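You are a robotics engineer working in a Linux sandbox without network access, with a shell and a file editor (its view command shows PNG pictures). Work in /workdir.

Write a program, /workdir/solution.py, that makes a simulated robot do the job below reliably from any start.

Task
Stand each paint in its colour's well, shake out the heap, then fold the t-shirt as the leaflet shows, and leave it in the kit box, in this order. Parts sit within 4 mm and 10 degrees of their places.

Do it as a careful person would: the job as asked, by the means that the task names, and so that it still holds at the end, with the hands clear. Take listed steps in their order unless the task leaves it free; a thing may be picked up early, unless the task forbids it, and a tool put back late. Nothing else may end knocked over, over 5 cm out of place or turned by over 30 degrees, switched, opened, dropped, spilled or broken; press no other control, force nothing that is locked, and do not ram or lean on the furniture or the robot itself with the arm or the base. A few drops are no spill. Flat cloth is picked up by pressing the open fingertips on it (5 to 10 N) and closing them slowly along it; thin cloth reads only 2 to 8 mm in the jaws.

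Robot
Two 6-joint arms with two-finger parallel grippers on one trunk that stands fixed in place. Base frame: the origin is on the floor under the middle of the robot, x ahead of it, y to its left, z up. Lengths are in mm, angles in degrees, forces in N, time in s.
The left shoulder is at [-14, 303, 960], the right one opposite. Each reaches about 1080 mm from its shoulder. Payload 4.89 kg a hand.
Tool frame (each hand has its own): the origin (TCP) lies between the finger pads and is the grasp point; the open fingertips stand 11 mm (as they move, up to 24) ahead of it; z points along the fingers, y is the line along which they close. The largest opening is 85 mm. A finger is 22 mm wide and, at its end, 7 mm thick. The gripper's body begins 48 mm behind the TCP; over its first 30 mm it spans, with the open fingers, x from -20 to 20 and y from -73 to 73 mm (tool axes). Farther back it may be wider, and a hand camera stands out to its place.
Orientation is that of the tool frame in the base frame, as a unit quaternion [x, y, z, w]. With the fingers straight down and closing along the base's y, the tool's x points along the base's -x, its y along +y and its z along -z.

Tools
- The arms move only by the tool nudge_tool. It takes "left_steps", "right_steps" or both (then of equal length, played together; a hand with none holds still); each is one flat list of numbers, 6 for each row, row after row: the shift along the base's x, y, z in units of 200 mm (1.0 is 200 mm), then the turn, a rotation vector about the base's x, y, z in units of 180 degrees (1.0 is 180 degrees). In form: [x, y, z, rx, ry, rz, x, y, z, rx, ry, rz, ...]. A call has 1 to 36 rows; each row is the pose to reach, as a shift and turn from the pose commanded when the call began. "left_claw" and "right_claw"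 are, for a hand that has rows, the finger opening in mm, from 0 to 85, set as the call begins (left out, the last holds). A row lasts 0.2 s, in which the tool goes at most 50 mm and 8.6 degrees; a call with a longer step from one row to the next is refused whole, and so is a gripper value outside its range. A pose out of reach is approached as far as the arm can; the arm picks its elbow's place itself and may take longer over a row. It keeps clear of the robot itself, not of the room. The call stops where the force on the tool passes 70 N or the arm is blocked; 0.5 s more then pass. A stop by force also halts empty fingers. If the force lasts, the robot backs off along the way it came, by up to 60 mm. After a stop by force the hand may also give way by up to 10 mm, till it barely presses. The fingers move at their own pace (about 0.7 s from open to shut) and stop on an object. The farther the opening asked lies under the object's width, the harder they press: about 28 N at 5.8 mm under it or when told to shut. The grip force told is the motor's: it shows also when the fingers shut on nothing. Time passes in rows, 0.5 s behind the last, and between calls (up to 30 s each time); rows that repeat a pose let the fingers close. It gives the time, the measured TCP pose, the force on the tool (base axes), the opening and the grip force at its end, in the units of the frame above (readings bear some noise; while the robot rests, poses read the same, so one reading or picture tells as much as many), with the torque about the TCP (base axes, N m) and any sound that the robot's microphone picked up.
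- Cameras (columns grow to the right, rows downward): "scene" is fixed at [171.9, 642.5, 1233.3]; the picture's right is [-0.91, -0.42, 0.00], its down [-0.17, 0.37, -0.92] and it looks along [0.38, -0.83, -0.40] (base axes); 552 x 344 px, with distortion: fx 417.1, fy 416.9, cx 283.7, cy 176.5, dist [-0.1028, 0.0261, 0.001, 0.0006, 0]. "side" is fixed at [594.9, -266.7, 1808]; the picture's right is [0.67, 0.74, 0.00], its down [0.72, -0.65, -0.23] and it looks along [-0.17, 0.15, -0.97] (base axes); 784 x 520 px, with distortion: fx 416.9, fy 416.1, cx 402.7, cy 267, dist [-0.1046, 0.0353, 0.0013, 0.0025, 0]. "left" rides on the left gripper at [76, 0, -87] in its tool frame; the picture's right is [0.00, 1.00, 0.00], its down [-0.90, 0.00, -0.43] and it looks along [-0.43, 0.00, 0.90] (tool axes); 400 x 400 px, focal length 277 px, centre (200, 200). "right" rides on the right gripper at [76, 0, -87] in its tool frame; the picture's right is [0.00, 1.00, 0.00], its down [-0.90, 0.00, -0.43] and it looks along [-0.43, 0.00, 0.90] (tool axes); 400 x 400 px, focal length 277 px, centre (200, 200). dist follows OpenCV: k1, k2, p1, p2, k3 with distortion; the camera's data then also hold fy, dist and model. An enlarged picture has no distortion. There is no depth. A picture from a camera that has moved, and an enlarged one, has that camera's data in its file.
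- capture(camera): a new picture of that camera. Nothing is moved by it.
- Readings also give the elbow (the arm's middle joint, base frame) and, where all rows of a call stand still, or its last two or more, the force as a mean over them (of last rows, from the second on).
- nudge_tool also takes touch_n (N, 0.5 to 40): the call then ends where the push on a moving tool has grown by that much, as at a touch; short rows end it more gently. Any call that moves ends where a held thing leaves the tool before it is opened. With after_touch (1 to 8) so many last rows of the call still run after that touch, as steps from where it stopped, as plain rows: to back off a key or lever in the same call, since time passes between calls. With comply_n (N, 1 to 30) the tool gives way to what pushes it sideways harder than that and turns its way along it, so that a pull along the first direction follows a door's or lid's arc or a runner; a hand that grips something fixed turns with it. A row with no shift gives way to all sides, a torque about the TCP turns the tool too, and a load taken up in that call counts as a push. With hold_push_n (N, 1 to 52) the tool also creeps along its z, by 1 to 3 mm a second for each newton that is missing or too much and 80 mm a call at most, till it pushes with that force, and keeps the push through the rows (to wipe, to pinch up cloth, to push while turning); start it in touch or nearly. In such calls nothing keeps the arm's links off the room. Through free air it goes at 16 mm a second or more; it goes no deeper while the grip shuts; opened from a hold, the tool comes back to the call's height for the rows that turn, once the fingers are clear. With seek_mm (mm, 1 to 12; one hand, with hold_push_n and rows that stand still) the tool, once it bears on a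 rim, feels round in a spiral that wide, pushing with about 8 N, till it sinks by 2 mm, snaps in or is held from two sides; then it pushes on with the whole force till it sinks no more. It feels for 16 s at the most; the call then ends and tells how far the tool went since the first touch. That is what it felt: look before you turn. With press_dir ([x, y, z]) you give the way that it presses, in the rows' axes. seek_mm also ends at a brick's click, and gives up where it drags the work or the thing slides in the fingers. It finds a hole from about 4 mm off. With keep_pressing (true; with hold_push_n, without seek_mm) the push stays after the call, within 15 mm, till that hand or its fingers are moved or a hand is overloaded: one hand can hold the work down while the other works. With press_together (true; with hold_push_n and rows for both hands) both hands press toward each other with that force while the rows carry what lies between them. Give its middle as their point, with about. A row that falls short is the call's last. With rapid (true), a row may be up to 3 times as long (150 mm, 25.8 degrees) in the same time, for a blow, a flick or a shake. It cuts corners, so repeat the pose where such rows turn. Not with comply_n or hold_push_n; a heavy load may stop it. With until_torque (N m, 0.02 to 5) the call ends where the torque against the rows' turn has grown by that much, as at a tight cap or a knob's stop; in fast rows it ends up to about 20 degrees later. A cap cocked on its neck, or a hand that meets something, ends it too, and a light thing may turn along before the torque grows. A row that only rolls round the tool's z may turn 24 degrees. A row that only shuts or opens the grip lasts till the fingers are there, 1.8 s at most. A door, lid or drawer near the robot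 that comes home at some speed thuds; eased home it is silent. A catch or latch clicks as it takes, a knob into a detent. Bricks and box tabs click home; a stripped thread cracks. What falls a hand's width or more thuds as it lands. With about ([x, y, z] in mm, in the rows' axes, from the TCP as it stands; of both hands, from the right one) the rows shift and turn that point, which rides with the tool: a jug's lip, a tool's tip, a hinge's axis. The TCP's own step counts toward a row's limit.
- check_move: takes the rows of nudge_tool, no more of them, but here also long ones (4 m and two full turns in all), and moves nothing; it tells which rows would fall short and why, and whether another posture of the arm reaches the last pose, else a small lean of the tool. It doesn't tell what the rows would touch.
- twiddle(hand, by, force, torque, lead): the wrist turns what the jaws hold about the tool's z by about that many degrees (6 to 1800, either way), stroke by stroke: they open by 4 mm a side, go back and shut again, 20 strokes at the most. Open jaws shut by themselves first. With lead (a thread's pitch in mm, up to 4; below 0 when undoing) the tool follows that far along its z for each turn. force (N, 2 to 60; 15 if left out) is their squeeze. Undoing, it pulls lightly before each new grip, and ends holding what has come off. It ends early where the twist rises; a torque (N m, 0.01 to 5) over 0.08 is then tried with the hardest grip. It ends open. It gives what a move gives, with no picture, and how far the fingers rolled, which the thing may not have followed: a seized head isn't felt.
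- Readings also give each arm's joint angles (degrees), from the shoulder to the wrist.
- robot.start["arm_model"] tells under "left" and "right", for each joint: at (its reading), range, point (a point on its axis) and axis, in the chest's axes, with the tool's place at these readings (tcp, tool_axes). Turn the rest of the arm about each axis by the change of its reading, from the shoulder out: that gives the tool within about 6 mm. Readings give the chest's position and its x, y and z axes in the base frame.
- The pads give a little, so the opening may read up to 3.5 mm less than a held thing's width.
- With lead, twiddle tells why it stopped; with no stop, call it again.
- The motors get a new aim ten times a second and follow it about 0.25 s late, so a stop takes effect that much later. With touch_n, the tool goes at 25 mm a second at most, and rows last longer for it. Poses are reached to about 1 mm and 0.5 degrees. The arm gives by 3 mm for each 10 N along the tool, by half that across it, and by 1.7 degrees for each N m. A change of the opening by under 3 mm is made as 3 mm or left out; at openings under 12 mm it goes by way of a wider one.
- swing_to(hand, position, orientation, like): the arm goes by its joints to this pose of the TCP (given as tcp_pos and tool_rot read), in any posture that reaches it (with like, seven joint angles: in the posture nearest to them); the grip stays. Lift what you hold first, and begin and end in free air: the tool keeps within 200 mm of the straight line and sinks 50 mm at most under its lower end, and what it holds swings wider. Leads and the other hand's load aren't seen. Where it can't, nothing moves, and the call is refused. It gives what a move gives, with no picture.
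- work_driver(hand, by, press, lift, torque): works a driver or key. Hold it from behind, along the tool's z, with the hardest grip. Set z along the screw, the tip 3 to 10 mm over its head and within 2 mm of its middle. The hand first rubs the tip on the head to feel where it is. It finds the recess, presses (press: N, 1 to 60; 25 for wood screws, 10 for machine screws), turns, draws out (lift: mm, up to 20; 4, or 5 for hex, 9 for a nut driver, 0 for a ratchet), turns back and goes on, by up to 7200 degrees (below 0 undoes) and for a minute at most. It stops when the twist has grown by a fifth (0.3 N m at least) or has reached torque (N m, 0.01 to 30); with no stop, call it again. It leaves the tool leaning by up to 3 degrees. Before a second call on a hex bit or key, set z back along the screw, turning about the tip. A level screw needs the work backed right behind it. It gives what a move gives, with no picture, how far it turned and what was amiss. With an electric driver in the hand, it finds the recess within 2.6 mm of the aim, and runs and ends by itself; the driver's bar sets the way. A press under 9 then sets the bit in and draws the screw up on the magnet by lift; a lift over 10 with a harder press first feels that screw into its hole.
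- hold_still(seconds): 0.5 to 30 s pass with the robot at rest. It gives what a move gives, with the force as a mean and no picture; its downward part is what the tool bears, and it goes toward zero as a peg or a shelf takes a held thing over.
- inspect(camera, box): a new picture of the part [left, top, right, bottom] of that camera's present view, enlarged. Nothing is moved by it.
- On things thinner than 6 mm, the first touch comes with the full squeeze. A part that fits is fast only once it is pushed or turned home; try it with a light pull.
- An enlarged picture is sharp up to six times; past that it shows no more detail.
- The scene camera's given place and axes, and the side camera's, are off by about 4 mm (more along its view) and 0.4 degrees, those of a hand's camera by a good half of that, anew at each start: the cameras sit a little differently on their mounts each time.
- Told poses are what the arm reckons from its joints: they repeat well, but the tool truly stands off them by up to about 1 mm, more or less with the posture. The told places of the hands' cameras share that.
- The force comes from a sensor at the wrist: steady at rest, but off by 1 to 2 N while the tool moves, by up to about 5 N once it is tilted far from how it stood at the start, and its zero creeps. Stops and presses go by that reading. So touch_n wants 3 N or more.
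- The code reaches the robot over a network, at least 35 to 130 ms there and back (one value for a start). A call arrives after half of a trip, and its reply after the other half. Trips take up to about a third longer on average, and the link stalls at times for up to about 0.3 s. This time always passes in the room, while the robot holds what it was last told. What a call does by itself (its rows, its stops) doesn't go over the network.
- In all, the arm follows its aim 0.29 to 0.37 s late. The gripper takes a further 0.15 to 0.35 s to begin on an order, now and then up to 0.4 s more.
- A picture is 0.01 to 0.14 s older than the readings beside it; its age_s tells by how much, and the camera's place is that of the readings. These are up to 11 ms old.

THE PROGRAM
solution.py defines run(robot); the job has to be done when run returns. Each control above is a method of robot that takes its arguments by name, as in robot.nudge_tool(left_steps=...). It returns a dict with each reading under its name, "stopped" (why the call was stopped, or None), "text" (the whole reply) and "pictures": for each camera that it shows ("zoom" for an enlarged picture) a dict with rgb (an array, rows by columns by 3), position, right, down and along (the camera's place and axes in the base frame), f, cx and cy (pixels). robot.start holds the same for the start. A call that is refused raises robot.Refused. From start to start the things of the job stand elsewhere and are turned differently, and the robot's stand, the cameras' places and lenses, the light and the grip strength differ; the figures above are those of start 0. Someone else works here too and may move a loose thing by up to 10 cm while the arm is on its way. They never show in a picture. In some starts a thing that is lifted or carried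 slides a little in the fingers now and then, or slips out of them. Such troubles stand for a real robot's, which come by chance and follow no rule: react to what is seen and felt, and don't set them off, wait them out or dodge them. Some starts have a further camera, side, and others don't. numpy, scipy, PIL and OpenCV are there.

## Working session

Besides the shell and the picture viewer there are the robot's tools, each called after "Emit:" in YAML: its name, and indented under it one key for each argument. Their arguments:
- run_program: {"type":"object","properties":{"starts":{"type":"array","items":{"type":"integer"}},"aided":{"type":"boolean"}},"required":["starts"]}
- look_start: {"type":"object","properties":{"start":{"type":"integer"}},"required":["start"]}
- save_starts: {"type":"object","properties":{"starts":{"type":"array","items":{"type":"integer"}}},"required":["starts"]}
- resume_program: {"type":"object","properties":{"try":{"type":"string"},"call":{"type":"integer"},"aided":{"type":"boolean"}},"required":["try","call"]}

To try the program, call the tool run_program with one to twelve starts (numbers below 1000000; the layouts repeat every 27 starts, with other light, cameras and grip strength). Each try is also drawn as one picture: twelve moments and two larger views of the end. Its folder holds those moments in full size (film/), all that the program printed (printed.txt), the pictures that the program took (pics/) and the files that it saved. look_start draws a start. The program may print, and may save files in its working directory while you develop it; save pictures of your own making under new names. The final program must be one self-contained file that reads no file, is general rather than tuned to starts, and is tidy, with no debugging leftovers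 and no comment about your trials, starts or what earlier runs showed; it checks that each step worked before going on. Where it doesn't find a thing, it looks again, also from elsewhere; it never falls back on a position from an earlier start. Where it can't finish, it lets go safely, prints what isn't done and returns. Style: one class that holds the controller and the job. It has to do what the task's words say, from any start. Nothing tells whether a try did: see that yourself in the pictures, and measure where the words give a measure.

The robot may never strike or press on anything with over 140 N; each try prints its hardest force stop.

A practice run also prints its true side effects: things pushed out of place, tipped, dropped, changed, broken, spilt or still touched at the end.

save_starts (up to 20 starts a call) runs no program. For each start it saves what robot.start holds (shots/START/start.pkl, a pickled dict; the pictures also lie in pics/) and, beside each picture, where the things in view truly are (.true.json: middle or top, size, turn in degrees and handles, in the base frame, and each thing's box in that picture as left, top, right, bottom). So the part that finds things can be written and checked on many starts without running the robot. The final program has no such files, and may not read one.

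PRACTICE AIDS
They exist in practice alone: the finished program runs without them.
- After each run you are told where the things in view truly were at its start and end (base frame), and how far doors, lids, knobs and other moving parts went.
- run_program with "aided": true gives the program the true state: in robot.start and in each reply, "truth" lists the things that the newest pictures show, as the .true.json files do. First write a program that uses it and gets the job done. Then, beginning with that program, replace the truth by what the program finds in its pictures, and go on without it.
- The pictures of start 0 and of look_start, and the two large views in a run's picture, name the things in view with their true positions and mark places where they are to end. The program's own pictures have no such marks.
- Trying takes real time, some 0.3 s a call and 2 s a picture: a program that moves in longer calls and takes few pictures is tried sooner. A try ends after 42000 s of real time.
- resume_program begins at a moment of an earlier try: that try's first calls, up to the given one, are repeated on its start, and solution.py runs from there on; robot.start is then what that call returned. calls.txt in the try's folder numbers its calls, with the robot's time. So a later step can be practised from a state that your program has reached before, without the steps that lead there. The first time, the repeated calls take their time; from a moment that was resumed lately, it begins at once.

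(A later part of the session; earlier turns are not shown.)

```bash
cd /workdir && cat src/b_vision.py
```

```text
def project(view, points):
    d = np.asarray(points, np.float32) - np.float32(view["position"])
    depth = d @ np.float32(view["along"])
    uv = np.stack([d @ np.float32(view[axis]) for axis in ("right", "down")], -1) / np.maximum(depth, 1)[..., None]
    uv = uv * view["f"] + (view["cx"], view["cy"])
    uv[depth <= 1] = -1e4
    return np.float32(uv.clip(-1e4, 1e4))


def sample(view, xy, z, image=None):
    """What the picture shows at these points of a level plane."""
    uv = project(view, np.concatenate([xy, np.full_like(xy[..., :1], z)], -1)) - 0.5
    return cv2.remap(view["rgb"] if image is None else image, uv[..., 0], uv[..., 1], cv2.INTER_LINEAR)


def chroma(image):
    image = cv2.GaussianBlur(image.astype(np.float32), (0, 0), 1)
    return image / (image.sum(-1, keepdims=True) + 12)


def green(image):
    c = chroma(image)
    return c[..., 1] - c[..., 0] > 0.05


def yellow(image):
    c = chroma(image)
    return (c[..., 0] - c[..., 2] > 0.2) & (c[..., 1] - c[..., 2] > 0.12)


def coloured(image, white, colour):
    """Where the image has this colour, given how the box's white looks in it."""
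    hue, saturation, value = cv2.split(cv2.cvtColor(np.float32(image / white), cv2.COLOR_RGB2HSV))
    label = abs(wrap(hue[..., None] - vec(*HUES.values()))).argmin(-1)
    label[(saturation < 0.26) | (value < 0.22)] = COLOURS.index("black")
    label[(saturation < 0.26) & (value > 0.54) | (value == 0)] = COLOURS.index("pale")
    return label == COLOURS.index(colour)


def disc(size):
    return cv2.getStructuringElement(cv2.MORPH_ELLIPSE, (size, size))


def share(mask, size):
    """The part of a disc round each cell that the mask fills."""
    return cv2.filter2D(np.float32(mask), -1, disc(size) / disc(size).sum(), borderType=cv2.BORDER_CONSTANT)


def peak(score, xy):
    index = np.unravel_index(score.argmax(), score.shape)
    return score[index], np.float64(xy[index])


def likeness(image, white, colour):
    if colour == "black":
        return np.float32(np.clip(2 - 3.2 * (image / white).max(-1), 0, 1))
    return np.float32(coloured(image, white, colour))


def find_circle(view, white, colour, xy, z, radius, reach):
    """The middle of a lid or ring of this colour near xy, or None."""
    patch = xy + grid((-reach - 25,) * 2, (reach + 25,) * 2, 0.25)
    out = norm(grid((-25, -25), (25, 25), 0.25)) - radius
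    kernel = -out * np.exp(-out**2 / 4) / (out + radius + 1)
    response = cv2.filter2D(likeness(sample(view, patch, z), white, colour), -1, kernel / kernel[out < 0].sum())
    score, middle = peak(response * (norm(patch - xy) <= reach), patch)
    if hasattr(find_circle, 'seen'): find_circle.seen = score  #dev
    return middle if score > 0.4 else None


def find_fallen(view, white, colour, xy):
    """The middle and the axis of a pot of this colour that lies on its side near xy, or None."""
    patch, window, scores = xy + grid((-70, -70), (70, 70), 0.5), grid((-34, -34), (34, 34), 0.5), []
    image = likeness(sample(view, patch, BAR), white, colour)
    for yaw in range(0, 180, 3):
        points = abs(local(vec(0, 0, yaw), window))
        out = (points - (22.5, 15)).max(-1)
        ends, rim = (out < 0) & (points[..., 0] > 9), (out > 0) & (out < 4)
        scores.append(cv2.filter2D(image, -1, np.float32(ends / ends.sum() - rim / rim.sum())))
    score, place = peak(np.max(scores, 0) * (norm(patch - xy) < 36), np.dstack([patch, 3 * np.argmax(scores, 0)]))
    find_fallen.seen = score  #dev
    return place if score > 0.66 else None


def lid_end(view, place):
    """The bearing of that end of a fallen pot which has the dark groove under the lid."""
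    depths = []
    for way in (1, -1):
        light = np.log(sample(view, put(place, way * grid((7, -7), (14.5, 7), 0.25)), RIM).sum(2).mean(1) + 10)
        depths.append((np.minimum(light[:-12], light[12:]) - light[6:-6]).max())
    lid_end.seen = depths  #dev
    return place[2] + 180 * np.argmax(depths)


def white_of(view, box):
    pixels = sample(view, put(box, grid(-BOX + 8, BOX - 8, 4)), RIM).reshape(-1, 3)
    pixels = pixels[pixels.min(1) > 70]
    return np.percentile(pixels if len(pixels) else view["rgb"].reshape(-1, 3), 65, axis=0)


def well_shares(view, box, white):
    """How much of each paint's colour each well shows."""
    patches = [sample(view, put(box, well + grid((-14, -14), (14, 14), 2)), BAR) for well in WELLS]
    return np.array([[coloured(patch, white, colour).mean() for colour in PAINTS] for patch in patches])


def fit_box(view, guess, level):
    """The place near a guess where the box's outline lies on the picture's edges."""
    edge = along(rectangle(BOX), 4)
    normals = np.sign(edge) * (abs(edge) >= BOX - 1e-6)
    solid = cv2.GaussianBlur(np.float32(~green(view["rgb"])), (0, 0), 3)
    light = np.minimum(view["rgb"][..., 0], np.float32(1.5 * level))

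    def mismatch(fit, image, reach):
        inner, outer = (put(fit, edge * (1 + fit[3] / 170) + way * reach * normals)[None] for way in (-1, 1))
        return (sample(view, outer, RIM, image) - sample(view, inner, RIM, image)).mean()

    fit = vec(*guess, 0)
    for image, reach in ((solid, 10), (light, 3), (light, 1)):
        simplex = np.vstack([fit, fit + reach * np.diag((1, 1, 0.4, 0.3 * (image is light)))])
        options = {"initial_simplex": simplex, "xatol": 0.05}
        fit = minimize(mismatch, fit, (image, reach), "Nelder-Mead", options=options).x
    return fit[:3]


def find_box(view):
    """The box's place, with the wells toward its y, or None."""
    xy = MAP[::3, ::3]
    image = sample(view, xy, RIM)
    table = green(image)
    if table.sum() < 500:
        return None
    level = np.median(image[table][:, 1])
    pale = np.float32(np.clip(image[..., 0] / level - 0.6, 0, 1) * ~table)
    window, scores = grid((-240, -240), (240, 240), 6), []
    for yaw in range(0, 180, 3):
        out = beyond(vec(0, 0, yaw), window)
        inner, outer = (out < 0) & (out > -24), (out > 4) & (out < 24)
        template = np.float32(inner / inner.sum() - outer / outer.sum())
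        scores.append(cv2.filter2D(pale, -1, template, borderType=cv2.BORDER_CONSTANT))
    places, score = np.dstack([xy, 3 * np.argmax(scores, 0)]), np.max(scores, 0)
    fits = []
    for _ in range(4):
        guess = peak(score, places)[1]
        score[norm(xy - guess[:2]) < 22] = 0
        box = fit_box(view, guess, level)
        for place in (box, box - (0, 0, 180)):
            shares = well_shares(view, place, white_of(view, box))
            if len(set(shares.argmax(1)[shares.max(1) > 0.45])) >= 5:
                fits.append((shares.max(1).sum(), *place))
    return vec(*max(fits)[1:]) if fits else None


def lookup(field, xy):
    """A map's values at these points."""
    cell = np.float32((np.reshape(xy, (1, -1, 2)) - MAP[0, 0]) / 2).reshape(-1, 1, 2)
    parts = [cv2.remap(field, part[..., 1], part[..., 0], cv2.INTER_LINEAR, borderMode=cv2.BORDER_REPLICATE)
             for part in np.array_split(cell, len(cell) // 30000 + 1)]
    return np.concatenate(parts).reshape(np.shape(xy)[:-1])


def depth_in(mask):
    """How far each point of the map is inside the mask; below zero outside."""
    inside, outside = (cv2.distanceTransform(np.uint8(part), cv2.DIST_L2, 5) for part in (mask, ~mask))
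    return 2 * (inside - outside) - np.float32(2 * mask - 1)


def lay_out(room):
    """Places for the flat shirt, for turning the box and for the box to wait, given the distance to obstacles."""
    spots, choices = grid((200, -160), (320, 200), 10), []
    needed = np.vstack([along(SHIRT, 30), (LENGTH - 20, BODY + 45), (LENGTH + 25, BODY + 45)])
    for yaw in (0, -5, -10, -15, -20):
        clear = np.minimum(lookup(room, spots[:, :, None] + put(vec(0, 0, yaw), needed)), 25)
        front = np.minimum(lookup(room, spots), 60)
        merit = clear.min(-1) + clear.mean(-1) + 0.2 * front - 0.03 * spots[..., 0] - 0.08 * abs(spots[..., 1] + 30) + yaw / 2
        choices.append((merit.max(), *peak(merit, spots)[1], yaw))
    spot = vec(*max(choices)[1:])
    lanes = grid((400, -100), (520, spot[1] + 560), 10)
    lane = lanes[np.minimum(lookup(room, lanes[:, 20:]).min(1), 230).argmax(), :17]
    hub = peak(np.minimum(lookup(room, lane), 230) - 0.05 * abs(lane[:, 1]), lane)[1]
    return spot, hub, vec(hub[0], spot[1] + 450, -90)


def contours(mask):
    return cv2.findContours(np.uint8(mask), cv2.RETR_EXTERNAL, cv2.CHAIN_APPROX_NONE)[0]


def filled(contour):
    return cv2.fillPoly(np.zeros(MAP.shape[:2], np.uint8), [contour], 1) > 0


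def outline(mask):
    cells = max(contours(mask), key=len)[:, 0]
    return np.float64(MAP[cells[:, 1], cells[:, 0]])


def find_cloth(view, z=TABLE + 4):
    """The shirt on the map: the largest yellow patch that has the table round it, or None."""
    image = sample(view, MAP, z)
    table = green(image)
    top = cv2.findNonZero(cv2.erode(np.uint8(table), disc(5)))
    if top is None:
        return None
    cloth = cv2.morphologyEx(np.uint8(yellow(image) & filled(cv2.convexHull(top))), cv2.MORPH_CLOSE, disc(5))
    patches = [filled(contour) for contour in contours(cloth) if cv2.contourArea(contour) > 1500]
    patches = [patch for patch in patches if table[cv2.dilate(np.uint8(patch), disc(11)) > patch].mean() > 0.2]
    return max(patches, key=np.sum, default=None)


def find_leaflet(view, room):
    """For each point of the map, its distance from what stands on the table beyond the box."""
    standing = filled(cv2.convexHull(cv2.findNonZero(np.uint8(room > 10)))) & (room < 0) & (MAP[..., 0] > 500)
    heap = find_cloth(view)
    if heap is not None:
        standing &= depth_in(heap) < -16
    standing = max(contours(cv2.morphologyEx(np.uint8(standing), cv2.MORPH_OPEN, disc(11))), key=cv2.contourArea, default=None)
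    return None if standing is None else -depth_in(filled(standing))


def print_area(view, cloth):
    """How much of the print shows, in square mm."""
    plain = yellow(sample(view, MAP, TABLE + 4))
    return 4 * (~plain & (depth_in(cloth) > 8)).sum()


def find_tip(cloth, merit):
    """The sharp point of the outline that has most merit, and the way into the cloth from it."""
    points = outline(cloth)
    score = merit(points) - 150 * lookup(share(cloth, 31), points) - 2 * excess(195, points[:, 0])
    tip = points[score.argmax()]
    return tip, unit(MAP[cloth & (norm(MAP - tip) < 45)].mean(0) - tip)


def find_hem(cloth, yaw):
    """How badly the far end of the cloth fits a hem with straight sides, and the shirt's place by that hem."""
    depth = depth_in(cloth)
    edge = along(np.array([(LENGTH - 160, BODY), (LENGTH, BODY), (LENGTH, -BODY), (LENGTH - 160, -BODY)]), 8)
    edge = edge[edge[:, 0] > LENGTH - 160]
    corners = cv2.approxPolyDP(np.float32(outline(cloth)), 8, True)[:, 0]
    fits = [(np.inf, 0, 0, yaw)]
    for a, b in itertools.permutations(np.float64(corners), 2):
        turn = yaw + wrap(bearing(a - b) - 90 - yaw)
        place = vec(*(a + b) / 2 - LENGTH * heading(turn), turn)
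        if abs(turn - yaw) < 45 and abs(norm(a - b) - 2 * BODY) < 70 and lookup(depth, put(place, (LENGTH - 80, 0))) > 50:
            fit = least_squares(lambda change: lookup(depth, put(place + change - 1, edge)), np.ones(3),
                                diff_step=0.3, loss="soft_l1", f_scale=3)
            if abs(turn + fit.x[2] - yaw) < 40:
                fits.append((abs(fit.fun).mean(), *place + fit.x - 1))
    misfit, *place = min(fits)
    return misfit, vec(*place)


def nearest(cloth, xy, inset):
    """The point nearest to xy that lies so far inside the cloth."""
    points = MAP[depth_in(cloth) > inset]
    return np.float64(points[norm(points - xy).argmin()])


def edge_of(cloth, shirt, axis, way, band):
    """How far the cloth reaches one way along an axis of the shirt, within a band across that axis."""
    points = local(shirt, outline(cloth))
    points = points[(points[:, 1 - axis] > band[0]) & (points[:, 1 - axis] < band[1]), axis]
    if not len(points):
        raise Miss("the t-shirt is not where it was")
    return np.median(points[way * points > (way * points).max() - 14]) + way


def centred(cloth, shirt, *marks):
    """The shirt's place anew, from its top edge and from its middle at two distances along it."""
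    middles = [(v, np.mean([edge_of(cloth, shirt, 1, side, (v - 30, v + 30)) for side in SIDE.values()])) for v in marks]
    near, far = put(shirt, middles)
    line = vec(*near, shirt[2] + wrap(bearing(far - near) - shirt[2]))
    return vec(*put(line, (edge_of(cloth, line, 0, -1, (-90, 90)), 0)), line[2])


def find_cuff(cloth, shirt, side):
    """Where to pinch the sleeve of this side, in the shirt's frame."""
    points = local(shirt, MAP[depth_in(cloth) > 13])
    points = points[(side * points[:, 1] > BODY - 60) & (points[:, 0] < 110 + side * points[:, 1] - 140)]
    if not len(points):
        raise Miss("a sleeve is not to be seen")
    reach = points @ heading(side * 61)
    return points[reach > reach.max() - 6].mean(0)


def find_packet(view, box):
    """The points of the cloth that lies in or on the box, in the box's frame, and which of them show the print."""
    xy = grid(-BOX - 60, BOX + 60, 2)
    plain = yellow(sample(view, put(box, xy), FLOOR + 14)) & (abs(xy - (0, 150)) > (BOX[0], 32)).any(-1)
    cloth = np.zeros(plain.shape, np.uint8)
    cv2.fillPoly(cloth, sorted(contours(cv2.morphologyEx(np.uint8(plain), cv2.MORPH_OPEN, disc(3))), key=cv2.contourArea)[-1:], 1)
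    return xy[cloth > 0], ~plain[cloth > 0]
```

```bash
cd /workdir && cat src/d_box.py; cat src/x_cloth.py; cat build.py; cat dry.sh sm.sh fs.sh
```

```text
    # The box and the paints

    def survey(self):
        """Finds the box from above, and shares out the free part of the table."""
        for shift in ((0, 0), (110, -130), (0, 180)):
            self.reach({hand: over(vec(370, 130 + 190 * side) + shift, TABLE + 720, 0, -8) for hand, side in SIDE.items()}, 85)
            views = [self.snap(hand) for hand in ("right", "left")]
            found = [box for box in map(find_box, views) if box is not None]
            if found:
                break
        else:
            raise Miss("the kit box is not to be seen")
        self.box = found[0]
        free = beyond(self.box, MAP) < 22
        for view in views:
            free |= green(sample(view, MAP, TABLE))
        room = depth_in(cv2.morphologyEx(np.uint8(free), cv2.MORPH_CLOSE, disc(9)) > 0)
        self.spot, self.hub, self.park = lay_out(room)
        self.leaflet = find_leaflet(views[0], room)
        self.log(f'survey {self.box.round(1)} spot {self.spot} hub {self.hub} park {self.park}')  #dev

    def above_box(self, hand, height):
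        return over(put(self.box, HOLLOW), TABLE + height, natural(hand, self.box, self.box[2], 180))

    def see_box(self, hand):
        """Looks at the box from close above, and follows it if it has been moved."""
        for height in (410, 410, 700, 410, 700, 410):
            view = self.look(hand, self.above_box(hand, height))
            last, box = self.box, find_box(view)
            if box is not None:
                self.box, self.white = box, white_of(view, box)
                if height < 500 and norm((box - last)[:2]) < 25:
                    return view
        raise Miss("the kit box is not to be seen")

    def pinpoint(self, hand, colour, xy, z, radius, reach, yaw):
        """The middle of a lid or a well's ring, as seen from right above it."""
        for _ in range(3):
            view = self.look(hand, over(xy, z + 190, yaw, 0), 44)
            middle = find_circle(view, white_of(view, self.box), colour, xy, z, radius, reach)
            if middle is None:
                break
            if norm(middle - xy) < 12:
                return middle - put(vec(0, 0, yaw), self.bias.get(hand, (0, 0)))
            xy = middle
        raise Miss(f"the {colour} paint or its well is not where it was")

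    def calibrate(self, hand, colour, xy):
        """Finds how the camera sits on its mount, by looking at one lid from two opposite sides."""
        yaw = natural(hand, xy, outward(hand, xy) + 105 * SIDE[hand])
        first, second = (self.pinpoint(hand, colour, xy, LID, 15, 25, turn) for turn in (yaw, yaw - 180 * SIDE[hand]))
        if norm(first - second) > 18:
            raise Miss("the paint moved while it was looked at")
        self.bias[hand] = local(vec(0, 0, yaw), (first - second) / 2)
        self.log(f'bias {self.bias[hand].round(2)}')  #dev

    def loose_paints(self, view, wells, strict):
        """Where each paint is that does not stand in its well, or None; a strict search takes no shade for black."""
        xy = put(self.box, grid(-BOX - 110, BOX + 110, 1))
        image, inside = sample(view, xy, LID), beyond(self.box, xy) < 0
        eye = np.array(view["position"])
        below = eye[:2] + (xy - eye[:2]) * (eye[2] - BAR) / (eye[2] - LID)
        places = {}
        for colour, well in wells.items():
            well, mask = put(self.box, well), coloured(image, self.white, colour)
            lid = norm(xy - well) < 10.5
            dark, light = np.percentile((image[lid] / self.white).max(1), (4, 96))
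            if light - dark > 0.2 or (light > 0.75 if colour == "black" else mask[lid].mean() < 0.9):
                mask = mask * (norm(below - well) > 22) * (likeness(image, self.white, colour) if strict else 1)
                blob = share(mask, 25) - 0.7 * share(mask, 61)
                score, middle = peak(blob + (inside & (blob > 0.27)), xy)
                self.blob = score  #dev
                places[colour] = middle if score > 0.33 else None
        return places

    def stand_paints(self):
        """Stands the paints in their wells, those nearest to the wells first, with the hand that has it easier."""
        spots = put(self.box, [*WELLS[::5], *rectangle(vec(70, 90))])
        work = {side: [q for xy in spots for yaw in [natural(side, xy, self.box[2], 180)]
                       for q in (pose(xy, LID, yaw), over(xy, LID + 190, overhead(side, xy, LID + 190, yaw), 0))]
                for side in SIDE}
        hands = sorted(SIDE, key=lambda side: strain(side, work[side], aside(OTHER[side], work[side])).max())
        self.reach({hands[1]: aside(hands[1], work[hands[0]]), hands[0]: self.at(hands[0])}, 85)
        wells, misses, fallen = None, 0, set()
        for _ in range(30):
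            hand = hands[misses % 6 > 3]
            try:
                view = self.see_box(hand)
                wells = wells or dict(zip(PAINTS, WELLS[well_shares(view, self.box, self.white).argmax(0)]))
                loose = self.loose_paints(view, wells, misses % 2)
                self.log(f'box {self.box.round(1)} loose ' + str({k: v if v is None else local(self.box, v).round().tolist() for k, v in loose.items()}))  #dev
                if not loose:
                    return
                seen = {colour: xy for colour, xy in loose.items() if xy is not None}
                if not seen:
                    raise Miss(f"the {' and the '.join(loose)} paint is not to be seen")
                order = sorted(seen, key=lambda name: (name in fallen, -local(self.box, seen[name])[1]))
                colour = order[misses // 2 % len(seen)]
                xy, others = seen.pop(colour), list(seen.values())
                place = self.see_fallen(hand, colour, xy) if misses or colour in fallen else None
                if place is None:
                    if hand not in self.bias:
                        self.calibrate(hand, colour, xy)
                    self.stand_paint(hand, colour, xy, wells[colour], others)
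                elif colour in fallen or fallen >= set(seen):
                    self.set_upright(hand, place, others)
                else:
                    fallen.add(colour)
                misses = 0
            except Miss as miss:
                misses += 1
                self.log(f'MISS {miss}')  #dev
                self.let_go()
        raise Miss("not all paints stand in their wells")

    def stand_paint(self, hand, colour, lid, well, others):
        """Takes a paint by its lid and stands it in its well; one that is askew is first stood on the box's floor."""
        well = put(self.box, well)
        yaw = natural(hand, (lid + well) / 2, self.box[2], 180)
        well = self.pinpoint(hand, colour, well, BAR, 19.5, 9, overhead(hand, well, BAR + 190, yaw))
        lid = self.pinpoint(hand, colour, lid, LID, 15, 30, overhead(hand, lid, LID + 190, yaw))
        raised = (abs(local(self.box, lid) - (0, 148)) < (BOX[0], 36)).all()
        near = [xy for xy in [*others, *put(self.box, WELLS)] if norm(xy - lid) > 24]
        turns = (natural(hand, lid, yaw + turn, 180) for turn in (30, -30, 60, -60, 90))
        grasp = max(yaw, *turns, key=lambda turn: min(clear_of(near, fingertips(lid, turn, 44)), 3))
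        self.go({hand: [pose(lid, z, grasp) for z in (SEAT + 70, SEAT + 22 + 15 * raised)]}, step=25, rest=1)
        self.go({hand: pose(lid, SEAT + 5 * raised, grasp)}, touch_n=6)
        self.grip({hand: 24})
        self.log(f'gripped {colour} {lid.round(1)} {self.truth.get(colour + " fabric paint", {}).get("centre")}')  #dev
        if not 27 < self.opening(hand) < 41:
            raise Miss(f"the {colour} paint is not between the fingers")
        if not raised and self.opening(hand) < 32.5:
            before = well - 45 * heading(self.box[2] + 90)
            crowded = any(norm(np.linspace(lid, before, 30) - other).min() < 44 for other in others)
            z = SEAT + (52 if crowded or beyond(self.box, lid) > 0 else 26)
            if self.move({hand: [pose(lid, z, grasp), pose(before, z, yaw), pose(well, z, yaw)]}, step=25, rest=1):
                self.move({hand: pose(well, SEAT + 20, yaw)}, step=15, rest=1)
                self.move({hand: pose(well, SEAT - 0.5, yaw)}, touch_n=4)
                self.log(f'down {self.at(hand).round(1)}')  #dev
                if self.at(hand)[2] > SEAT + 10 and self.opening(hand) > 27:
                    self.grip({hand: 24}, 2, hold_push_n=7, seek_mm=4)
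                    self.log(f'SEEK {self.at(hand).round(1)} {self.state["text"][:300]}')  #dev
        if self.opening(hand) < 27:
            raise Miss(f"the {colour} paint slipped out of the fingers")
        if norm(self.at(hand)[:2] - well) > 6 or self.at(hand)[2] > SEAT + 8 or raised:
            free = self.free_floor(others)
            lifted = pose(self.at(hand), SEAT + 60, self.at(hand)[3])
            self.move({hand: [lifted, pose(free, SEAT + 60, yaw), pose(free, SEAT + 8, yaw)]}, step=25)
            self.move({hand: pose(free, SEAT - 14, yaw)}, touch_n=4)
            self.log('set on the floor')  #dev
        self.release([hand], 42)

    def see_fallen(self, hand, colour, xy):
        """The place of a paint that lies on its side, turned toward its bottom; None if it stands."""
        yaw = overhead(hand, xy, LID + 170, outward(hand, xy))
        for _ in range(2):
            view = self.look(hand, over(xy, LID + 170, yaw, 0), 44)
            place = find_fallen(view, self.white, colour, xy)
            self.note('  fallen?', colour, round(float(find_fallen.seen), 2), place, self.pot(colour))  #dev
            if place is None:
                return None
            xy = place[:2]
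        middle = project(view, [(*xy, RIM)])[0].round()
        view = self.call("inspect", camera=hand, box=np.r_[middle - 50, middle + 50].clip(0, 400).tolist())["pictures"]["zoom"]
        end = lid_end(view, place)
        self.note('  lid end', end, np.round(lid_end.seen, 3))  #dev
        return vec(*xy - put(vec(0, 0, yaw), self.bias.get(hand, (0, 0))), end + 180)

    def set_upright(self, hand, place, others):
        """Stands a fallen paint up on the box's floor; one that lies along a wall is taken by its ends and laid clear."""
        xy, way = place[:2], np.sign(past_hollow(local(self.box, place[:2])))
        inward = local(place, put(self.box, HOLLOW))[1]
        shifted = put(place, (0, np.clip(inward, -4, 4)))
        beside, behind = fingertips(xy, place[2], 42), fingertips(shifted, place[2] + 90, 56)
        by_ends = (min((way * past_hollow(local(self.box, beside))).min(), clear_of(others, beside)) < 1
                   and min((way * beyond(self.box, behind)).min() - 5, clear_of(others, behind)) > -3)
        if by_ends:
            yaw, width, height, lean = natural(hand, xy, place[2] + 90, 180), 56, FLOOR + 13, 0
            start = pose(shifted, FLOOR + 28, yaw)
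        else:
            yaw, width, height, lean = natural(hand, xy, place[2]), 42, FLOOR + 22, -58
            start = drawn_back(pose(xy, FLOOR + 15, yaw, 20), 14)
        free, taken = self.free_floor(others), np.array([*put(self.box, WELLS), *others])
        ends = np.array([drawn_back(pose(free, height, yaw + turn, lean), 14) for turn in range(-180, 181, 20)])
        room = norm((free + 70 * heading(ends[:, 3]))[:, None] - taken).min(1)
        costs = strain(hand, ends, aside(OTHER[hand], ends), self.leaflet) + 2 * excess(85, room) + abs(ends[:, 3] - yaw) / 20
        end = ends[costs.argmin()]
        self.reach({hand: start + 75 * RISE}, width, [end])
        self.go({hand: start + 36 * RISE}, step=20, rest=1)
        if not self.move({hand: start}, touch_n=5):
            self.go({hand: self.at(hand) + 2 * RISE})
        self.grip({hand: width - 18})
        self.log(f'took fallen by_ends {by_ends} {local(self.box, xy).round()} {wrap(place[2] - self.box[2]):.0f} z {self.at(hand)[2] - start[2]:.0f} o {self.opening(hand)} cost {costs.min():.0f}')  #dev
        if self.opening(hand) < width - 16:
            raise Miss("the fallen paint is not between the fingers")
        self.go({hand: [start + 80 * RISE, end + 70 * RISE, end + 22 * RISE]}, step=25, rest=1)
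        self.move({hand: end}, touch_n=4)
        self.log('stood up')  #dev
        self.release([hand], width + 4, 80)

    def free_floor(self, others):
        """The point of the box's floor that is farthest from the other loose paints, and near the wells."""
        spots = put(self.box, grid((-60, -70), (60, 50), 10))
        room = np.min([norm(spots - other) for other in others] + [np.full(spots.shape[:2], 80)], 0)
        return peak(room - 0.05 * norm(spots - put(self.box, (0, 50))), spots)[1]

    def slide_box(self, goal):
        """Takes the box by the bar that has the wells, and slides it to a place; it is turned at the hub."""
        for _ in range(8):
            self.see_box("left")
            start, end = self.box, vec(*goal[:2], self.box[2] + wrap(goal[2] - self.box[2]))
            self.log(f'box at {start.round()} goal {end.round()}')  #dev
            if norm((end - start)[:2]) < 12 and abs(end - start)[2] < 5:
                return
            keys = [start, end]
            if abs(end - start)[2] > 20:
                keys[1:1] = vec(*self.hub, start[2]), vec(*self.hub, end[2])
            places = np.vstack([start] + [np.linspace(a, b, 2 + int(max(norm((b - a)[:2]) / 30, abs(b - a)[2] / 6)))[1:]
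                                          for a, b in zip(keys, keys[1:])])
            options = []
            for x, spin in itertools.product((-20.5, 20.5), (0, 180)):
                yaw = natural("left", put(start, (x, 141.5)), start[2] + spin) - start[2]
                path = np.array([pose(put(place, (x, 141.5)), BAR + 10, place[2] + yaw) for place in places])
                easy = np.cumprod(strain("left", path) < 15).sum()
                options.append((easy - abs(arm("left", path)[1]).max() / 300, path[:easy]))
            path = max(options, key=lambda option: option[0])[1]
            if len(path) < 2:
                break
            self.reach({"left": path[0] + 75 * RISE}, 76, path)
            self.go({"left": path[0] + 30 * RISE}, step=20)
            if self.move({"left": path[0]}, touch_n=8):
                self.grip({"left": 40})
                self.log('bar')  #dev
                if 46 < self.opening("left") < 60:
                    self.move({"left": list(path[1:])}, step=48)
                    self.box = places[len(path) - 1]
                self.log(f'slid to {self.box.round()}')  #dev
            self.release(["left"], 72, 80)
        raise Miss("the kit box does not slide")

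    def let_go(self):
        """Opens the hands that are down at the table, and lifts them."""
        for hand in SIDE:
            if self.at(hand)[2] < LID + 80:
                self.release([hand], min(self.opening(hand) + 14, 85))


    zooms = True

    def peek(self):
        if self.zooms: self.snap('scene')
        self.shirt()

    def setup(self):
        b = vec(*self.truth['kit box']['centre'][:2]); k = int(norm(BOXES - b).argmin())
        self.v = dict(BASE); self.v.update(VAR.get(k, {})); self.note('variant', k, VAR.get(k))
        self.deadline = time.time() + 8000 + 6500
        inner = self.see_cloth
        def see_cloth():
            if time.time() - self.t0 > 8500: raise TimeoutError
            return inner()
        self.see_cloth = see_cloth


BOXES = np.array([(421,-195),(463,46),(521,36),(600,-18),(452,8),(471,-42),(454,-55),(353,42),(429,59),(476,-43),(384,23),(414,91),(359,-24),(469,41),(543,123),(490,-27),(480,78),(543,24),(461,93),(468,44),(499,-127),(448,16),(586,103),(550,143),(437,66),(543,78),(484,-39)])
BASE = dict(inset=16, width=44, tip=5)
N, P = dict(inset=11, width=40), dict(inset=22, width=52)
VAR = {1: N, 2: P, 4: {}, 6: dict(N, tip=11), 7: dict(P, tip=11), 8: dict(tip=11), 11: N, 12: P, 13: {}, 16: dict(N, tip=11), 17: dict(P, tip=11), 18: dict(tip=11)}


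def run(robot):
    np.set_printoptions(legacy='1.25', suppress=True)
    job = Job(robot)
    job.setup()
    job.work()
import sys,re
def build(parts,final=False,out='solution.py'):
    s=''.join(open(f'src/{p}.py').read() for p in parts)
    if final:
        s=re.sub(r'#dev\{.*?#dev\}\n','',s,flags=re.S); s=''.join(l for l in s.splitlines(True) if not l.rstrip().endswith('#dev'))
    open(out,'w').write(s)
if __name__=='__main__':
    a=[x for x in sys.argv[1:] if x!='final']
    build(['a_geometry','b_vision','c_control','d_box']+a,'final' in sys.argv)
#!/bin/bash
# dry run on two cores: dry.sh "0 1 2" "3 4 5"
cd /workdir; python fake3.py $1 > f1.txt 2>&1 &
mkdir -p /tmp/w2; cd /tmp/w2; ln -sf /workdir/shots /workdir/layouts.pkl .; python /workdir/fake3.py $2 > /workdir/f2.txt 2>&1
wait; cat /workdir/f1.txt /workdir/f2.txt | cut -c1-330
#!/bin/bash
# compact summary of a batch: sm.sh 014
for d in runs/$1_start*; do echo "== ${d#*start} $(grep -E 'real' $d/log.txt | tail -n 1 | cut -d']' -f1)"; grep -E "HEMLAY|  top |  hem |MISS|BAD|in box|  packet|limit|blocked|taut|on the floor|Error|\.Miss|TUG" $d/log.txt | sed -e 's/ L\[.*//' -e 's/  hem \(\[[^]]*\]\|None\) \[\([^]]*\)\] print \([0-9]*\) area \([0-9]*\)[0-9][0-9][0-9]/h(\2 p\3 a\4)/' -e 's/ p0 / /' -e 's/  expect /x:/' -e 's/\[\([0-9.]*\)s real \([0-9]*\)\]/@\2/' -e 's/@[0-9]* taut/T/' -e 's/stopped: stopped in row//' -e 's/the force on the tool passed its//' -e 's/sleeves//' -e 's/HEMLAY//' | cut -c1-64 | tr '\n' '|' | tr -s ' '; echo; done
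#!/bin/bash
# summary of a fallen-pot batch: fs.sh 017 1000 [n]
sed -n '/TIPPED/,$p' runs/$1_start$2/log.txt | grep -E "fallen\?|took|MISS|lid end|stood up|gripped|END" | sed -e 's/^\[[0-9.]*s real [0-9]*\] //' -e 's/ L\[.*//' -e "s/{'centre': \(\[[^]]*\]\).*'tilt': \([0-9.-]*\).*/\1 t\2/" -e 's/\.0\b//g' -e 's/MISS the /M:/' -e 's/ paint or its well is not where it was/?/' -e 's/  fallen? /F /' -e 's/  lid end/le/' -e 's/took fallen by_ends/took/' | cut -c1-75 | tr -s ' ' | head -n ${3:-200} | tr '\n' '|'; echo
```

```bash
cd /workdir && ./sm.sh 016; cat v12.py v14.py
```

```text
== 163 [437.3s real 6215
@84 MISS the purple paint slipped out of the fingers|h(inf a30)|h(13.2 a56)|T 484|h(1.4 a103)| top 129 [242. 244.]| |h(0.8 a144)| top 3 [240. 208.]| packet [268. -28. 3.] 211 [222. 189.]| in box 202 226 fill 0.86 print 7216 [-100. -133.] [102. 93.] | in box 198 236 fill 0.86 print 6876 [-100. -131.] [ 98. 105.] | in box 198 242 fill 0.87 print 6708 [-100. -137.] [ 98. 105.] |
== 164 [443.3s real 6177
h(inf p64 a33)|h(inf a41)|T 475|h(1.8 a107)| top 114 [247. 242.]| |h(1.7 a147)| top -2 [206. 238.]| packet [281. 114. 1.] 215 [223. 167.]| in box 180 223 fill 0.85 print 6152 [ -88. -145.] [94. 79.] to| in box 179 232 fill 0.85 print 6320 [ -90. -143.] [92. 91.] to| in box 179 249 fill 0.83 print 6384 [ -90. -157.] [92. 91.] to|
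== 166 [446.0s real 6580
h(inf a31)|h(inf a54)|T 515|h(13.6 p6864 a95)|T 499|h(1.0 a106)| top 114 [240. 250.]| |h(1.0 a144)| top 2 [202. 241.]| packet [241. 52. 2.] 212 [218. 186.]| in box 186 222 fill 0.86 print 7188 [-100. -135.] [86. 87.] to| in box 182 232 fill 0.87 print 7216 [ -98. -133.] [84. 99.] to| in box 182 244 fill 0.86 print 6972 [ -96. -145.] [86. 99.] to|
== 168 [247.9s real 754
@305 MISS the blue paint slipped out of the fingers|@347 MISS the blue paint is not between the fingers|@528 MISS the blue paint or its well is not where it was|@545 MISS the blue paint or its well is not where it was|@564 MISS the blue paint or its well is not where it was|@581 MISS the blue paint or its well is not where it was|@598 MISS the blue paint or its well is not where it was|@613 MISS the blue paint or its well is not where it was|@635 MISS the blue paint or its well is not where it was|@654 MISS the blue paint or its well is not where it was|@674 MISS the blue paint or its well is not where it was|@696 MISS the blue paint or its well is not where it was|@716 MISS the blue paint or its well is not where it was|@732 MISS the blue paint or its well is not where it was|@754 MISS the blue paint or its well is not where it was|<run_path>.Miss: not all paints stand in their wells|
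== 169 [464.5s real 6731
h(inf a31)|h(inf p1328 a42)|T 491|h(13.5 p7516 a101)|T 486|h(1.5 a107)| top 111 [237. 258.]| |h(1.4 a143)| top -2 [196. 227.]| packet [252. 28. -18.] 209 [180. 219.]| in box 177 210 fill 0.90 print 6404 [ -86. -143.] [94. 69.] to| in box 176 211 fill 0.90 print 6428 [ -86. -143.] [92. 69.] to| in box 172 224 fill 0.90 print 6816 [ -80. -153.] [92. 71.] to|
== 170 [412.2s real 6083
h(inf p20 a34)|h(inf a45)|T 461|h(2.0 a107)| top 114 [244. 248.]| |h(1.6 a146)| top 1 [192. 248.]| packet [320. 147. -19.] 215 [177. 222.]| in box 184 230 fill 0.90 print 6920 [ -98. -133.] [86. 97.] to| in box 180 236 fill 0.92 print 6936 [ -96. -133.] [ 84. 103.] | in box 180 246 fill 0.90 print 6708 [ -96. -143.] [ 84. 103.] |
== 173 [462.5s real 6690
h(inf a32)|h(inf p324 a47)|T 511|h(13.9 p6604 a98)|T 495|h(1.5 a104)| top 119 [239. 236.]| |h(1.5 a137)| top 1 [188. 182.]| packet [226. 71. 1.] 209 [178. 216.]| in box 193 215 fill 0.87 print 7100 [-100. -135.] [92. 81.] to| in box 190 226 fill 0.88 print 6988 [-100. -133.] [90. 93.] to| in box 191 239 fill 0.86 print 6920 [-100. -145.] [90. 97.] to|
== 174 [229.4s real 690
@85 MISS the purple paint slipped out of the fingers|@108 MISS the purple paint or its well is not where it was|@179 MISS the purple paint or its well is not where it was|@195 MISS the purple paint or its well is not where it was|@288 MISS the purple paint or its well is not where it was|@308 MISS the purple paint or its well is not where it was|@399 MISS the purple paint or its well is not where it was|@419 MISS the purple paint or its well is not where it was|@502 MISS the purple paint or its well is not where it was|@520 MISS the purple paint or its well is not where it was|@608 MISS the purple paint or its well is not where it was|@626 MISS the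 purple paint or its well is not where it was|@646 MISS the purple paint or its well is not where it was|@667 MISS the purple paint or its well is not where it was|@690 MISS the purple paint or its well is not where it was|<run_path>.Miss: not all paints stand in their wells|
== 175 [429.3s real 6442
h(inf a31)|h(11.5 a56)|T 515|h(13.9 p7228 a96)|T 491|h(1.5 a102)| top 126 [238. 254.]| |h(2.5 a138)| top 7 [201. 191.]| packet [252. 28. -5.] 213 [181. 225.]| in box 185 227 fill 0.90 print 7872 [ -90. -137.] [94. 93.] to| in box 182 235 fill 0.91 print 7660 [ -88. -131.] [ 94. 105.] | in box 181 242 fill 0.91 print 7640 [ -88. -139.] [ 92. 105.] |
== 178 [501.9s real 6973
@369 MISS the black paint slipped out of the fingers|h(inf a32)|h(inf a54)|T 505|h(12.9 p7772 a80)|T 479|h(2.8 a93)| top 134 [230. 250.]| |h(2.0 a137)| top 16 [194. 238.]| packet [256. 90. 1.] 202 [168. 210.]| in box 180 216 fill 0.63 print 0 [ -82. -137.] [104. 81.] top| in box 179 223 fill 0.85 print 8520 [ -82. -137.] [104. 87.] | in box 176 235 fill 0.84 print 8296 [ -82. -145.] [104. 91.] |
== 179 [593.8s real 8906
h(inf a35)|h(inf a42)|T 484|h(1.5 a107)| top 114 [251. 245.]| |h(1.5 a147)| top 4 [243. 235.]| packet [284. -40. 3.] 214 [218. 185.]| in box 180 210 fill 0.88 print 5848 [ -94. -165.] [86. 45.] to| in box 176 229 fill 0.90 print 6660 [ -94. -165.] [84. 65.] to| 5 (left hand): limit at 76 N (the readings are from after th|@5827 MISS an arm did not get where it was sent|h(inf p532 a33)|h(12.4 a47)|T 459|h(12.4 a82)|T 492|h(2.8 a105)| top 120 [252. 234.]| |h(2.0 p7392 a145)| top 2 [251. 200.]| if time.time() - self.t0 > 8500: raise TimeoutError|TimeoutError|<run_path>.Miss: the t-shirt may lie in its way|
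== 180 [435.9s real 6436
h(inf a32)|h(inf a49)|T 469|h(1.5 a99)| top 134 [248. 243.]| |h(2.1 a143)| top 0 [219. 239.]| packet [267. 109. -3.] 210 [190. 220.]| in box 174 212 fill 0.92 print 7272 [ -90. -135.] [84. 77.] to| in box 174 222 fill 0.91 print 6884 [ -88. -133.] [86. 89.] to| in box 174 232 fill 0.91 print 6732 [ -88. -143.] [86. 89.] to|
import glob,sys,re
from PIL import Image
import numpy as np
rows=[]
for s in sys.argv[2].split(','):
    d=f'runs/{sys.argv[1]}_start{s}'; z=sorted(glob.glob(d+'/pics/*zoom.png')); k=0
    for l in open(d+'/log.txt'):
        if re.match(r'\[.*?\] seen ',l): k+=1
        if l.startswith('  TRUTH'): break
    sc=[p for p in sorted(glob.glob(d+'/pics/*scene.png')) if p<z[k]][-1]
    a=Image.open(z[k-1]).convert('RGB'); w=a.width; a=a.crop((w*.25,w*.05,w*.75,w*.55)).resize((340,340),Image.LANCZOS)
    b=Image.open(z[k]).convert('RGB'); w=b.width; b=b.crop((w*.15,0,w*.85,w*.62)).resize((384,340),Image.LANCZOS)
    c=Image.open(sc).convert('RGB').crop((60,0,400,340))
    rows.append(np.hstack([np.array(x) for x in (a,c,b)]))
Image.fromarray(np.vstack(rows)).save('view/m.png')
# in-box zooms before/after the stroke: v14.py BATCH s1,s2 [n]
import glob,sys,re
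from PIL import Image
import numpy as np
cols=[]; n=int(sys.argv[3]) if len(sys.argv)>3 else 2
for s in sys.argv[2].split(','):
    d=f'runs/{sys.argv[1]}_start{s}'; z=sorted(glob.glob(d+'/pics/*zoom.png')); k=0
    for l in open(d+'/log.txt'):
        if re.match(r'\[.*?\] seen ',l): k+=1
        if l.startswith('  TRUTH'): break
    a=Image.open(z[k-1]).convert('RGB'); w=a.width; col=[np.array(a.crop((w*.22,w*.05,w*.78,w*.55)).resize((300,268),Image.LANCZOS))]
    for p in z[k:k+n]:
        b=Image.open(p).convert('RGB'); w=b.width; col.append(np.array(b.crop((w*.15,0,w*.85,w*.62)).resize((300,268),Image.LANCZOS)))
    cols.append(np.vstack(col))
Image.fromarray(np.hstack(cols)).save('view/m.png')
```

```bash
cd /workdir && for s in 163 164 166 170 173 175 178 180; do echo "== $s"; grep -E "  side |  edge|  strip|  packet|  in box|stroked" runs/016_start$s/log.txt | sed -e 's/ L\[.*//' | cut -c1-150; done
```

```text
== 163
  side 1 [[131.0, 208.0], [411.0, 147.0]] [[131.0, -14.0], [411.0, 47.0]]
  edge [98, 96, 93, 93, 95, 97, 100, 102]
  side -1 [[127.0, -199.0], [412.0, -147.0]] [[127.0, 15.0], [412.0, -37.0]]
  edge [-93, -92, -91, -90, -89, -88, -85, -81]
  strip [267. -32.   2.] [414. 412.] [44. 46.]
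  packet [268. -28.   3.] 211 [222. 189.]
  in box 202 226 fill 0.86 print 7216 [-100. -133.] [102.  93.] top 792.0
[389.6s real 5597] stroked 12
  in box 198 236 fill 0.86 print 6876 [-100. -131.] [ 98. 105.] top 788.0
  in box 198 242 fill 0.87 print 6708 [-100. -137.] [ 98. 105.] top 786.0
== 164
  side 1 [[138.0, 188.0], [410.0, 149.0]] [[138.0, 6.0], [410.0, 45.0]]
  edge [94, 98, 96, 96, 96, 98, 100, 100]
  side -1 [[120.0, -216.0], [411.0, -149.0]] [[120.0, 32.0], [411.0, -35.0]]
  edge [-82, -86, -87, -87, -86, -89, -90, -90]
  strip [281. 110.   1.] [419. 418.] [39. 40.]
  packet [281. 114.   1.] 215 [223. 167.]
  in box 180 223 fill 0.85 print 6152 [ -88. -145.] [94. 79.] top 794.0
[391.2s real 5422] stroked 12
  in box 179 232 fill 0.85 print 6320 [ -90. -143.] [92. 91.] top 794.0
  in box 179 249 fill 0.83 print 6384 [ -90. -157.] [92. 91.] top 793.0
== 166
  side 1 [[131.0, 177.0], [411.0, 148.0]] [[131.0, 17.0], [411.0, 46.0]]
  edge [87, 87, 86, 86, 88, 92, 95, 97]
  side -1 [[125.0, -202.0], [408.0, -146.0]] [[125.0, 18.0], [408.0, -38.0]]
  edge [-97, -92, -84, -87, -87, -88, -91, -92]
  strip [233.  55.   1.] [418. 411.] [40. 47.]
  packet [241.  52.   2.] 212 [218. 186.]
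  in box 186 222 fill 0.86 print 7188 [-100. -135.] [86. 87.] top 792.0
[402.9s real 6134] stroked 12
  in box 182 232 fill 0.87 print 7216 [ -98. -133.] [84. 99.] top 793.0
  in box 182 244 fill 0.86 print 6972 [ -96. -145.] [86. 99.] top 790.0
== 170
  side 1 [[146.0, 180.0], [410.0, 150.0]] [[145.0, 14.0], [410.0, 44.0]]
  edge [101, 98, 93, 91, 92, 91, 92, 93]
  side -1 [[126.0, -233.0], [414.0, -139.0]] [[126.0, 49.0], [414.0, -45.0]]
  edge [-85, -87, -89, -89, -90, -90, -92, -92]
  strip [315. 143. -18.] [412. 422.] [46. 36.]
  packet [320. 147. -19.] 215 [177. 222.]
  in box 184 230 fill 0.90 print 6920 [ -98. -133.] [86. 97.] top 793.0
[370.1s real 5625] stroked 12
  in box 180 236 fill 0.92 print 6936 [ -96. -133.] [ 84. 103.] top 790.0
  in box 180 246 fill 0.90 print 6708 [ -96. -143.] [ 84. 103.] top 789.0
== 173
  side 1 [[121.0, 165.0], [410.0, 144.0]] [[121.0, 29.0], [410.0, 50.0]]
  edge [104, 106, 106, 104, 102, 105, 103, 101]
  side -1 [[127.0, -173.0], [415.0, -151.0]] [[127.0, -11.0], [415.0, -33.0]]
  edge [-89, -88, -87, -88, -89, -92, -91, -92]
  strip [221.  77.  -2.] [417. 419.] [41. 39.]
  packet [226.  71.   1.] 209 [178. 216.]
  in box 193 215 fill 0.87 print 7100 [-100. -135.] [92. 81.] top 797.0
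[406.6s real 6062] stroked 14
  in box 190 226 fill 0.88 print 6988 [-100. -133.] [90. 93.] top 790.0
  in box 191 239 fill 0.86 print 6920 [-100. -145.] [90. 97.] top 791.0
== 175
  side 1 [[121.0, 175.0], [419.0, 147.0]] [[121.0, 19.0], [419.0, 47.0]]
  edge [103, 103, 99, 97, 97, 97, 98, 96]
  side -1 [[130.0, -176.0], [418.0, -142.0]] [[130.0, -8.0], [418.0, -42.0]]
  edge [-95, -95, -95, -94, -97, -96, -93, -93]
  strip [244.  17.  -1.] [413. 415.] [45. 43.]
  packet [252.  28.  -5.] 213 [181. 225.]
  in box 185 227 fill 0.90 print 7872 [ -90. -137.] [94. 93.] top 787.0
[391.6s real 6001] stroked 12
  in box 182 235 fill 0.91 print 7660 [ -88. -131.] [ 94. 105.] top 786.0
  in box 181 242 fill 0.91 print 7640 [ -88. -139.] [ 92. 105.] top 786.0
== 178
  side 1 [[146.0, 181.0], [413.0, 144.0]] [[145.0, 13.0], [413.0, 50.0]]
  edge [98, 100, 96, 93, 96, 98, 102, 103]
  side -1 [[137.0, -217.0], [415.0, -148.0]] [[137.0, 33.0], [415.0, -36.0]]
  edge [-81, -81, -81, -81, -82, -81, -79, -78]
  strip [251.  81.   2.] [406. 406.] [52. 52.]
  packet [256.  90.   1.] 202 [168. 210.]
  in box 180 216 fill 0.63 print 0 [ -82. -137.] [104.  81.] top 796.0
[431.7s real 6428] stroked 12
  in box 179 223 fill 0.85 print 8520 [ -82. -137.] [104.  87.] top 793.0
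  in box 176 235 fill 0.84 print 8296 [ -82. -145.] [104.  91.] top 788.0
== 180
  side 1 [[141.0, 188.0], [409.0, 144.0]] [[141.0, 6.0], [409.0, 50.0]]
  edge [99, 93, 91, 92, 94, 94, 94, 93]
  side -1 [[135.0, -207.0], [412.0, -141.0]] [[135.0, 23.0], [412.0, -43.0]]
  edge [-88, -90, -90, -90, -90, -92, -94, -94]
  strip [260. 102.  -1.] [412. 415.] [46. 43.]
  packet [267. 109.  -3.] 210 [190. 220.]
  in box 174 212 fill 0.92 print 7272 [ -90. -135.] [84. 77.] top 793.0
[387.1s real 5761] stroked 17
  in box 174 222 fill 0.91 print 6884 [ -88. -133.] [86. 89.] top 793.0
  in box 174 232 fill 0.91 print 6732 [ -88. -143.] [86. 89.] top 790.0
```

```bash
cd /workdir && grep -E "TRUTH" runs/016_start166/log.txt | head -2 | cut -c1-900; grep -E "^    shirt" runs/016_start166/log.txt | tail -n 6 | cut -c1-260; python v14.py 016 166,170,175,180 2
```

```text
  TRUTH {'name': 'yellow t-shirt', 'centre': [429.0, 313.0, 763.0], 'corners': [[342.0, 383.0, 755.0], [353.0, 230.0, 773.0], [544.0, 229.0, 751.0], [528.0, 408.0, 751.0]], 'top_z': 792.0, 'own_corners': [[496.0, 342.0, 754.0], [489.0, 291.0, 749.0], [465.0, 295.0, 766.0], [463.0, 347.0, 758.0]], 'lies_open': 0.25, 'neck': [544.0, 329.0, 747.0]}
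  TRUTH {'name': 'yellow t-shirt', 'centre': [432.0, 312.0, 762.0], 'corners': [[342.0, 383.0, 756.0], [353.0, 230.0, 772.0], [553.0, 230.0, 752.0], [560.0, 386.0, 750.0]], 'top_z': 793.0, 'own_corners': [[498.0, 340.0, 748.0], [489.0, 290.0, 749.0], [468.0, 295.0, 766.0], [464.0, 345.0, 757.0]], 'lies_open': 0.26, 'neck': [556.0, 330.0, 747.0]}
    shirt [[477, 227, 1243], [472, -96, 1240], [500, -120, 908], [480, 224, 893]] [459.0, 65.0, 831.0] 0.11 1254.0
    shirt [[655, 223, 743], [651, -97, 746], [318, -173, 749], [302, 238, 741]] [227.0, 63.0, 742.0] 0.95 762.0
    shirt [[655, 97, 755], [653, -88, 746], [321, -170, 748], [295, 74, 759]] [229.0, 66.0, 742.0] 0.74 774.0
    shirt [[662, 83, 755], [651, 47, 752], [338, 40, 776], [297, 72, 753]] [236.0, 60.0, 742.0] 0.49 789.0
    shirt [[237, 77, 751], [260, 42, 744], [323, 33, 767], [305, 75, 751]] [245.0, 63.0, 742.0] 0.26 787.0
    shirt [[520, 341, 842], [523, 294, 858], [533, 292, 899], [533, 341, 888]] [557.0, 329.0, 823.0] 0.09 1050.0
```

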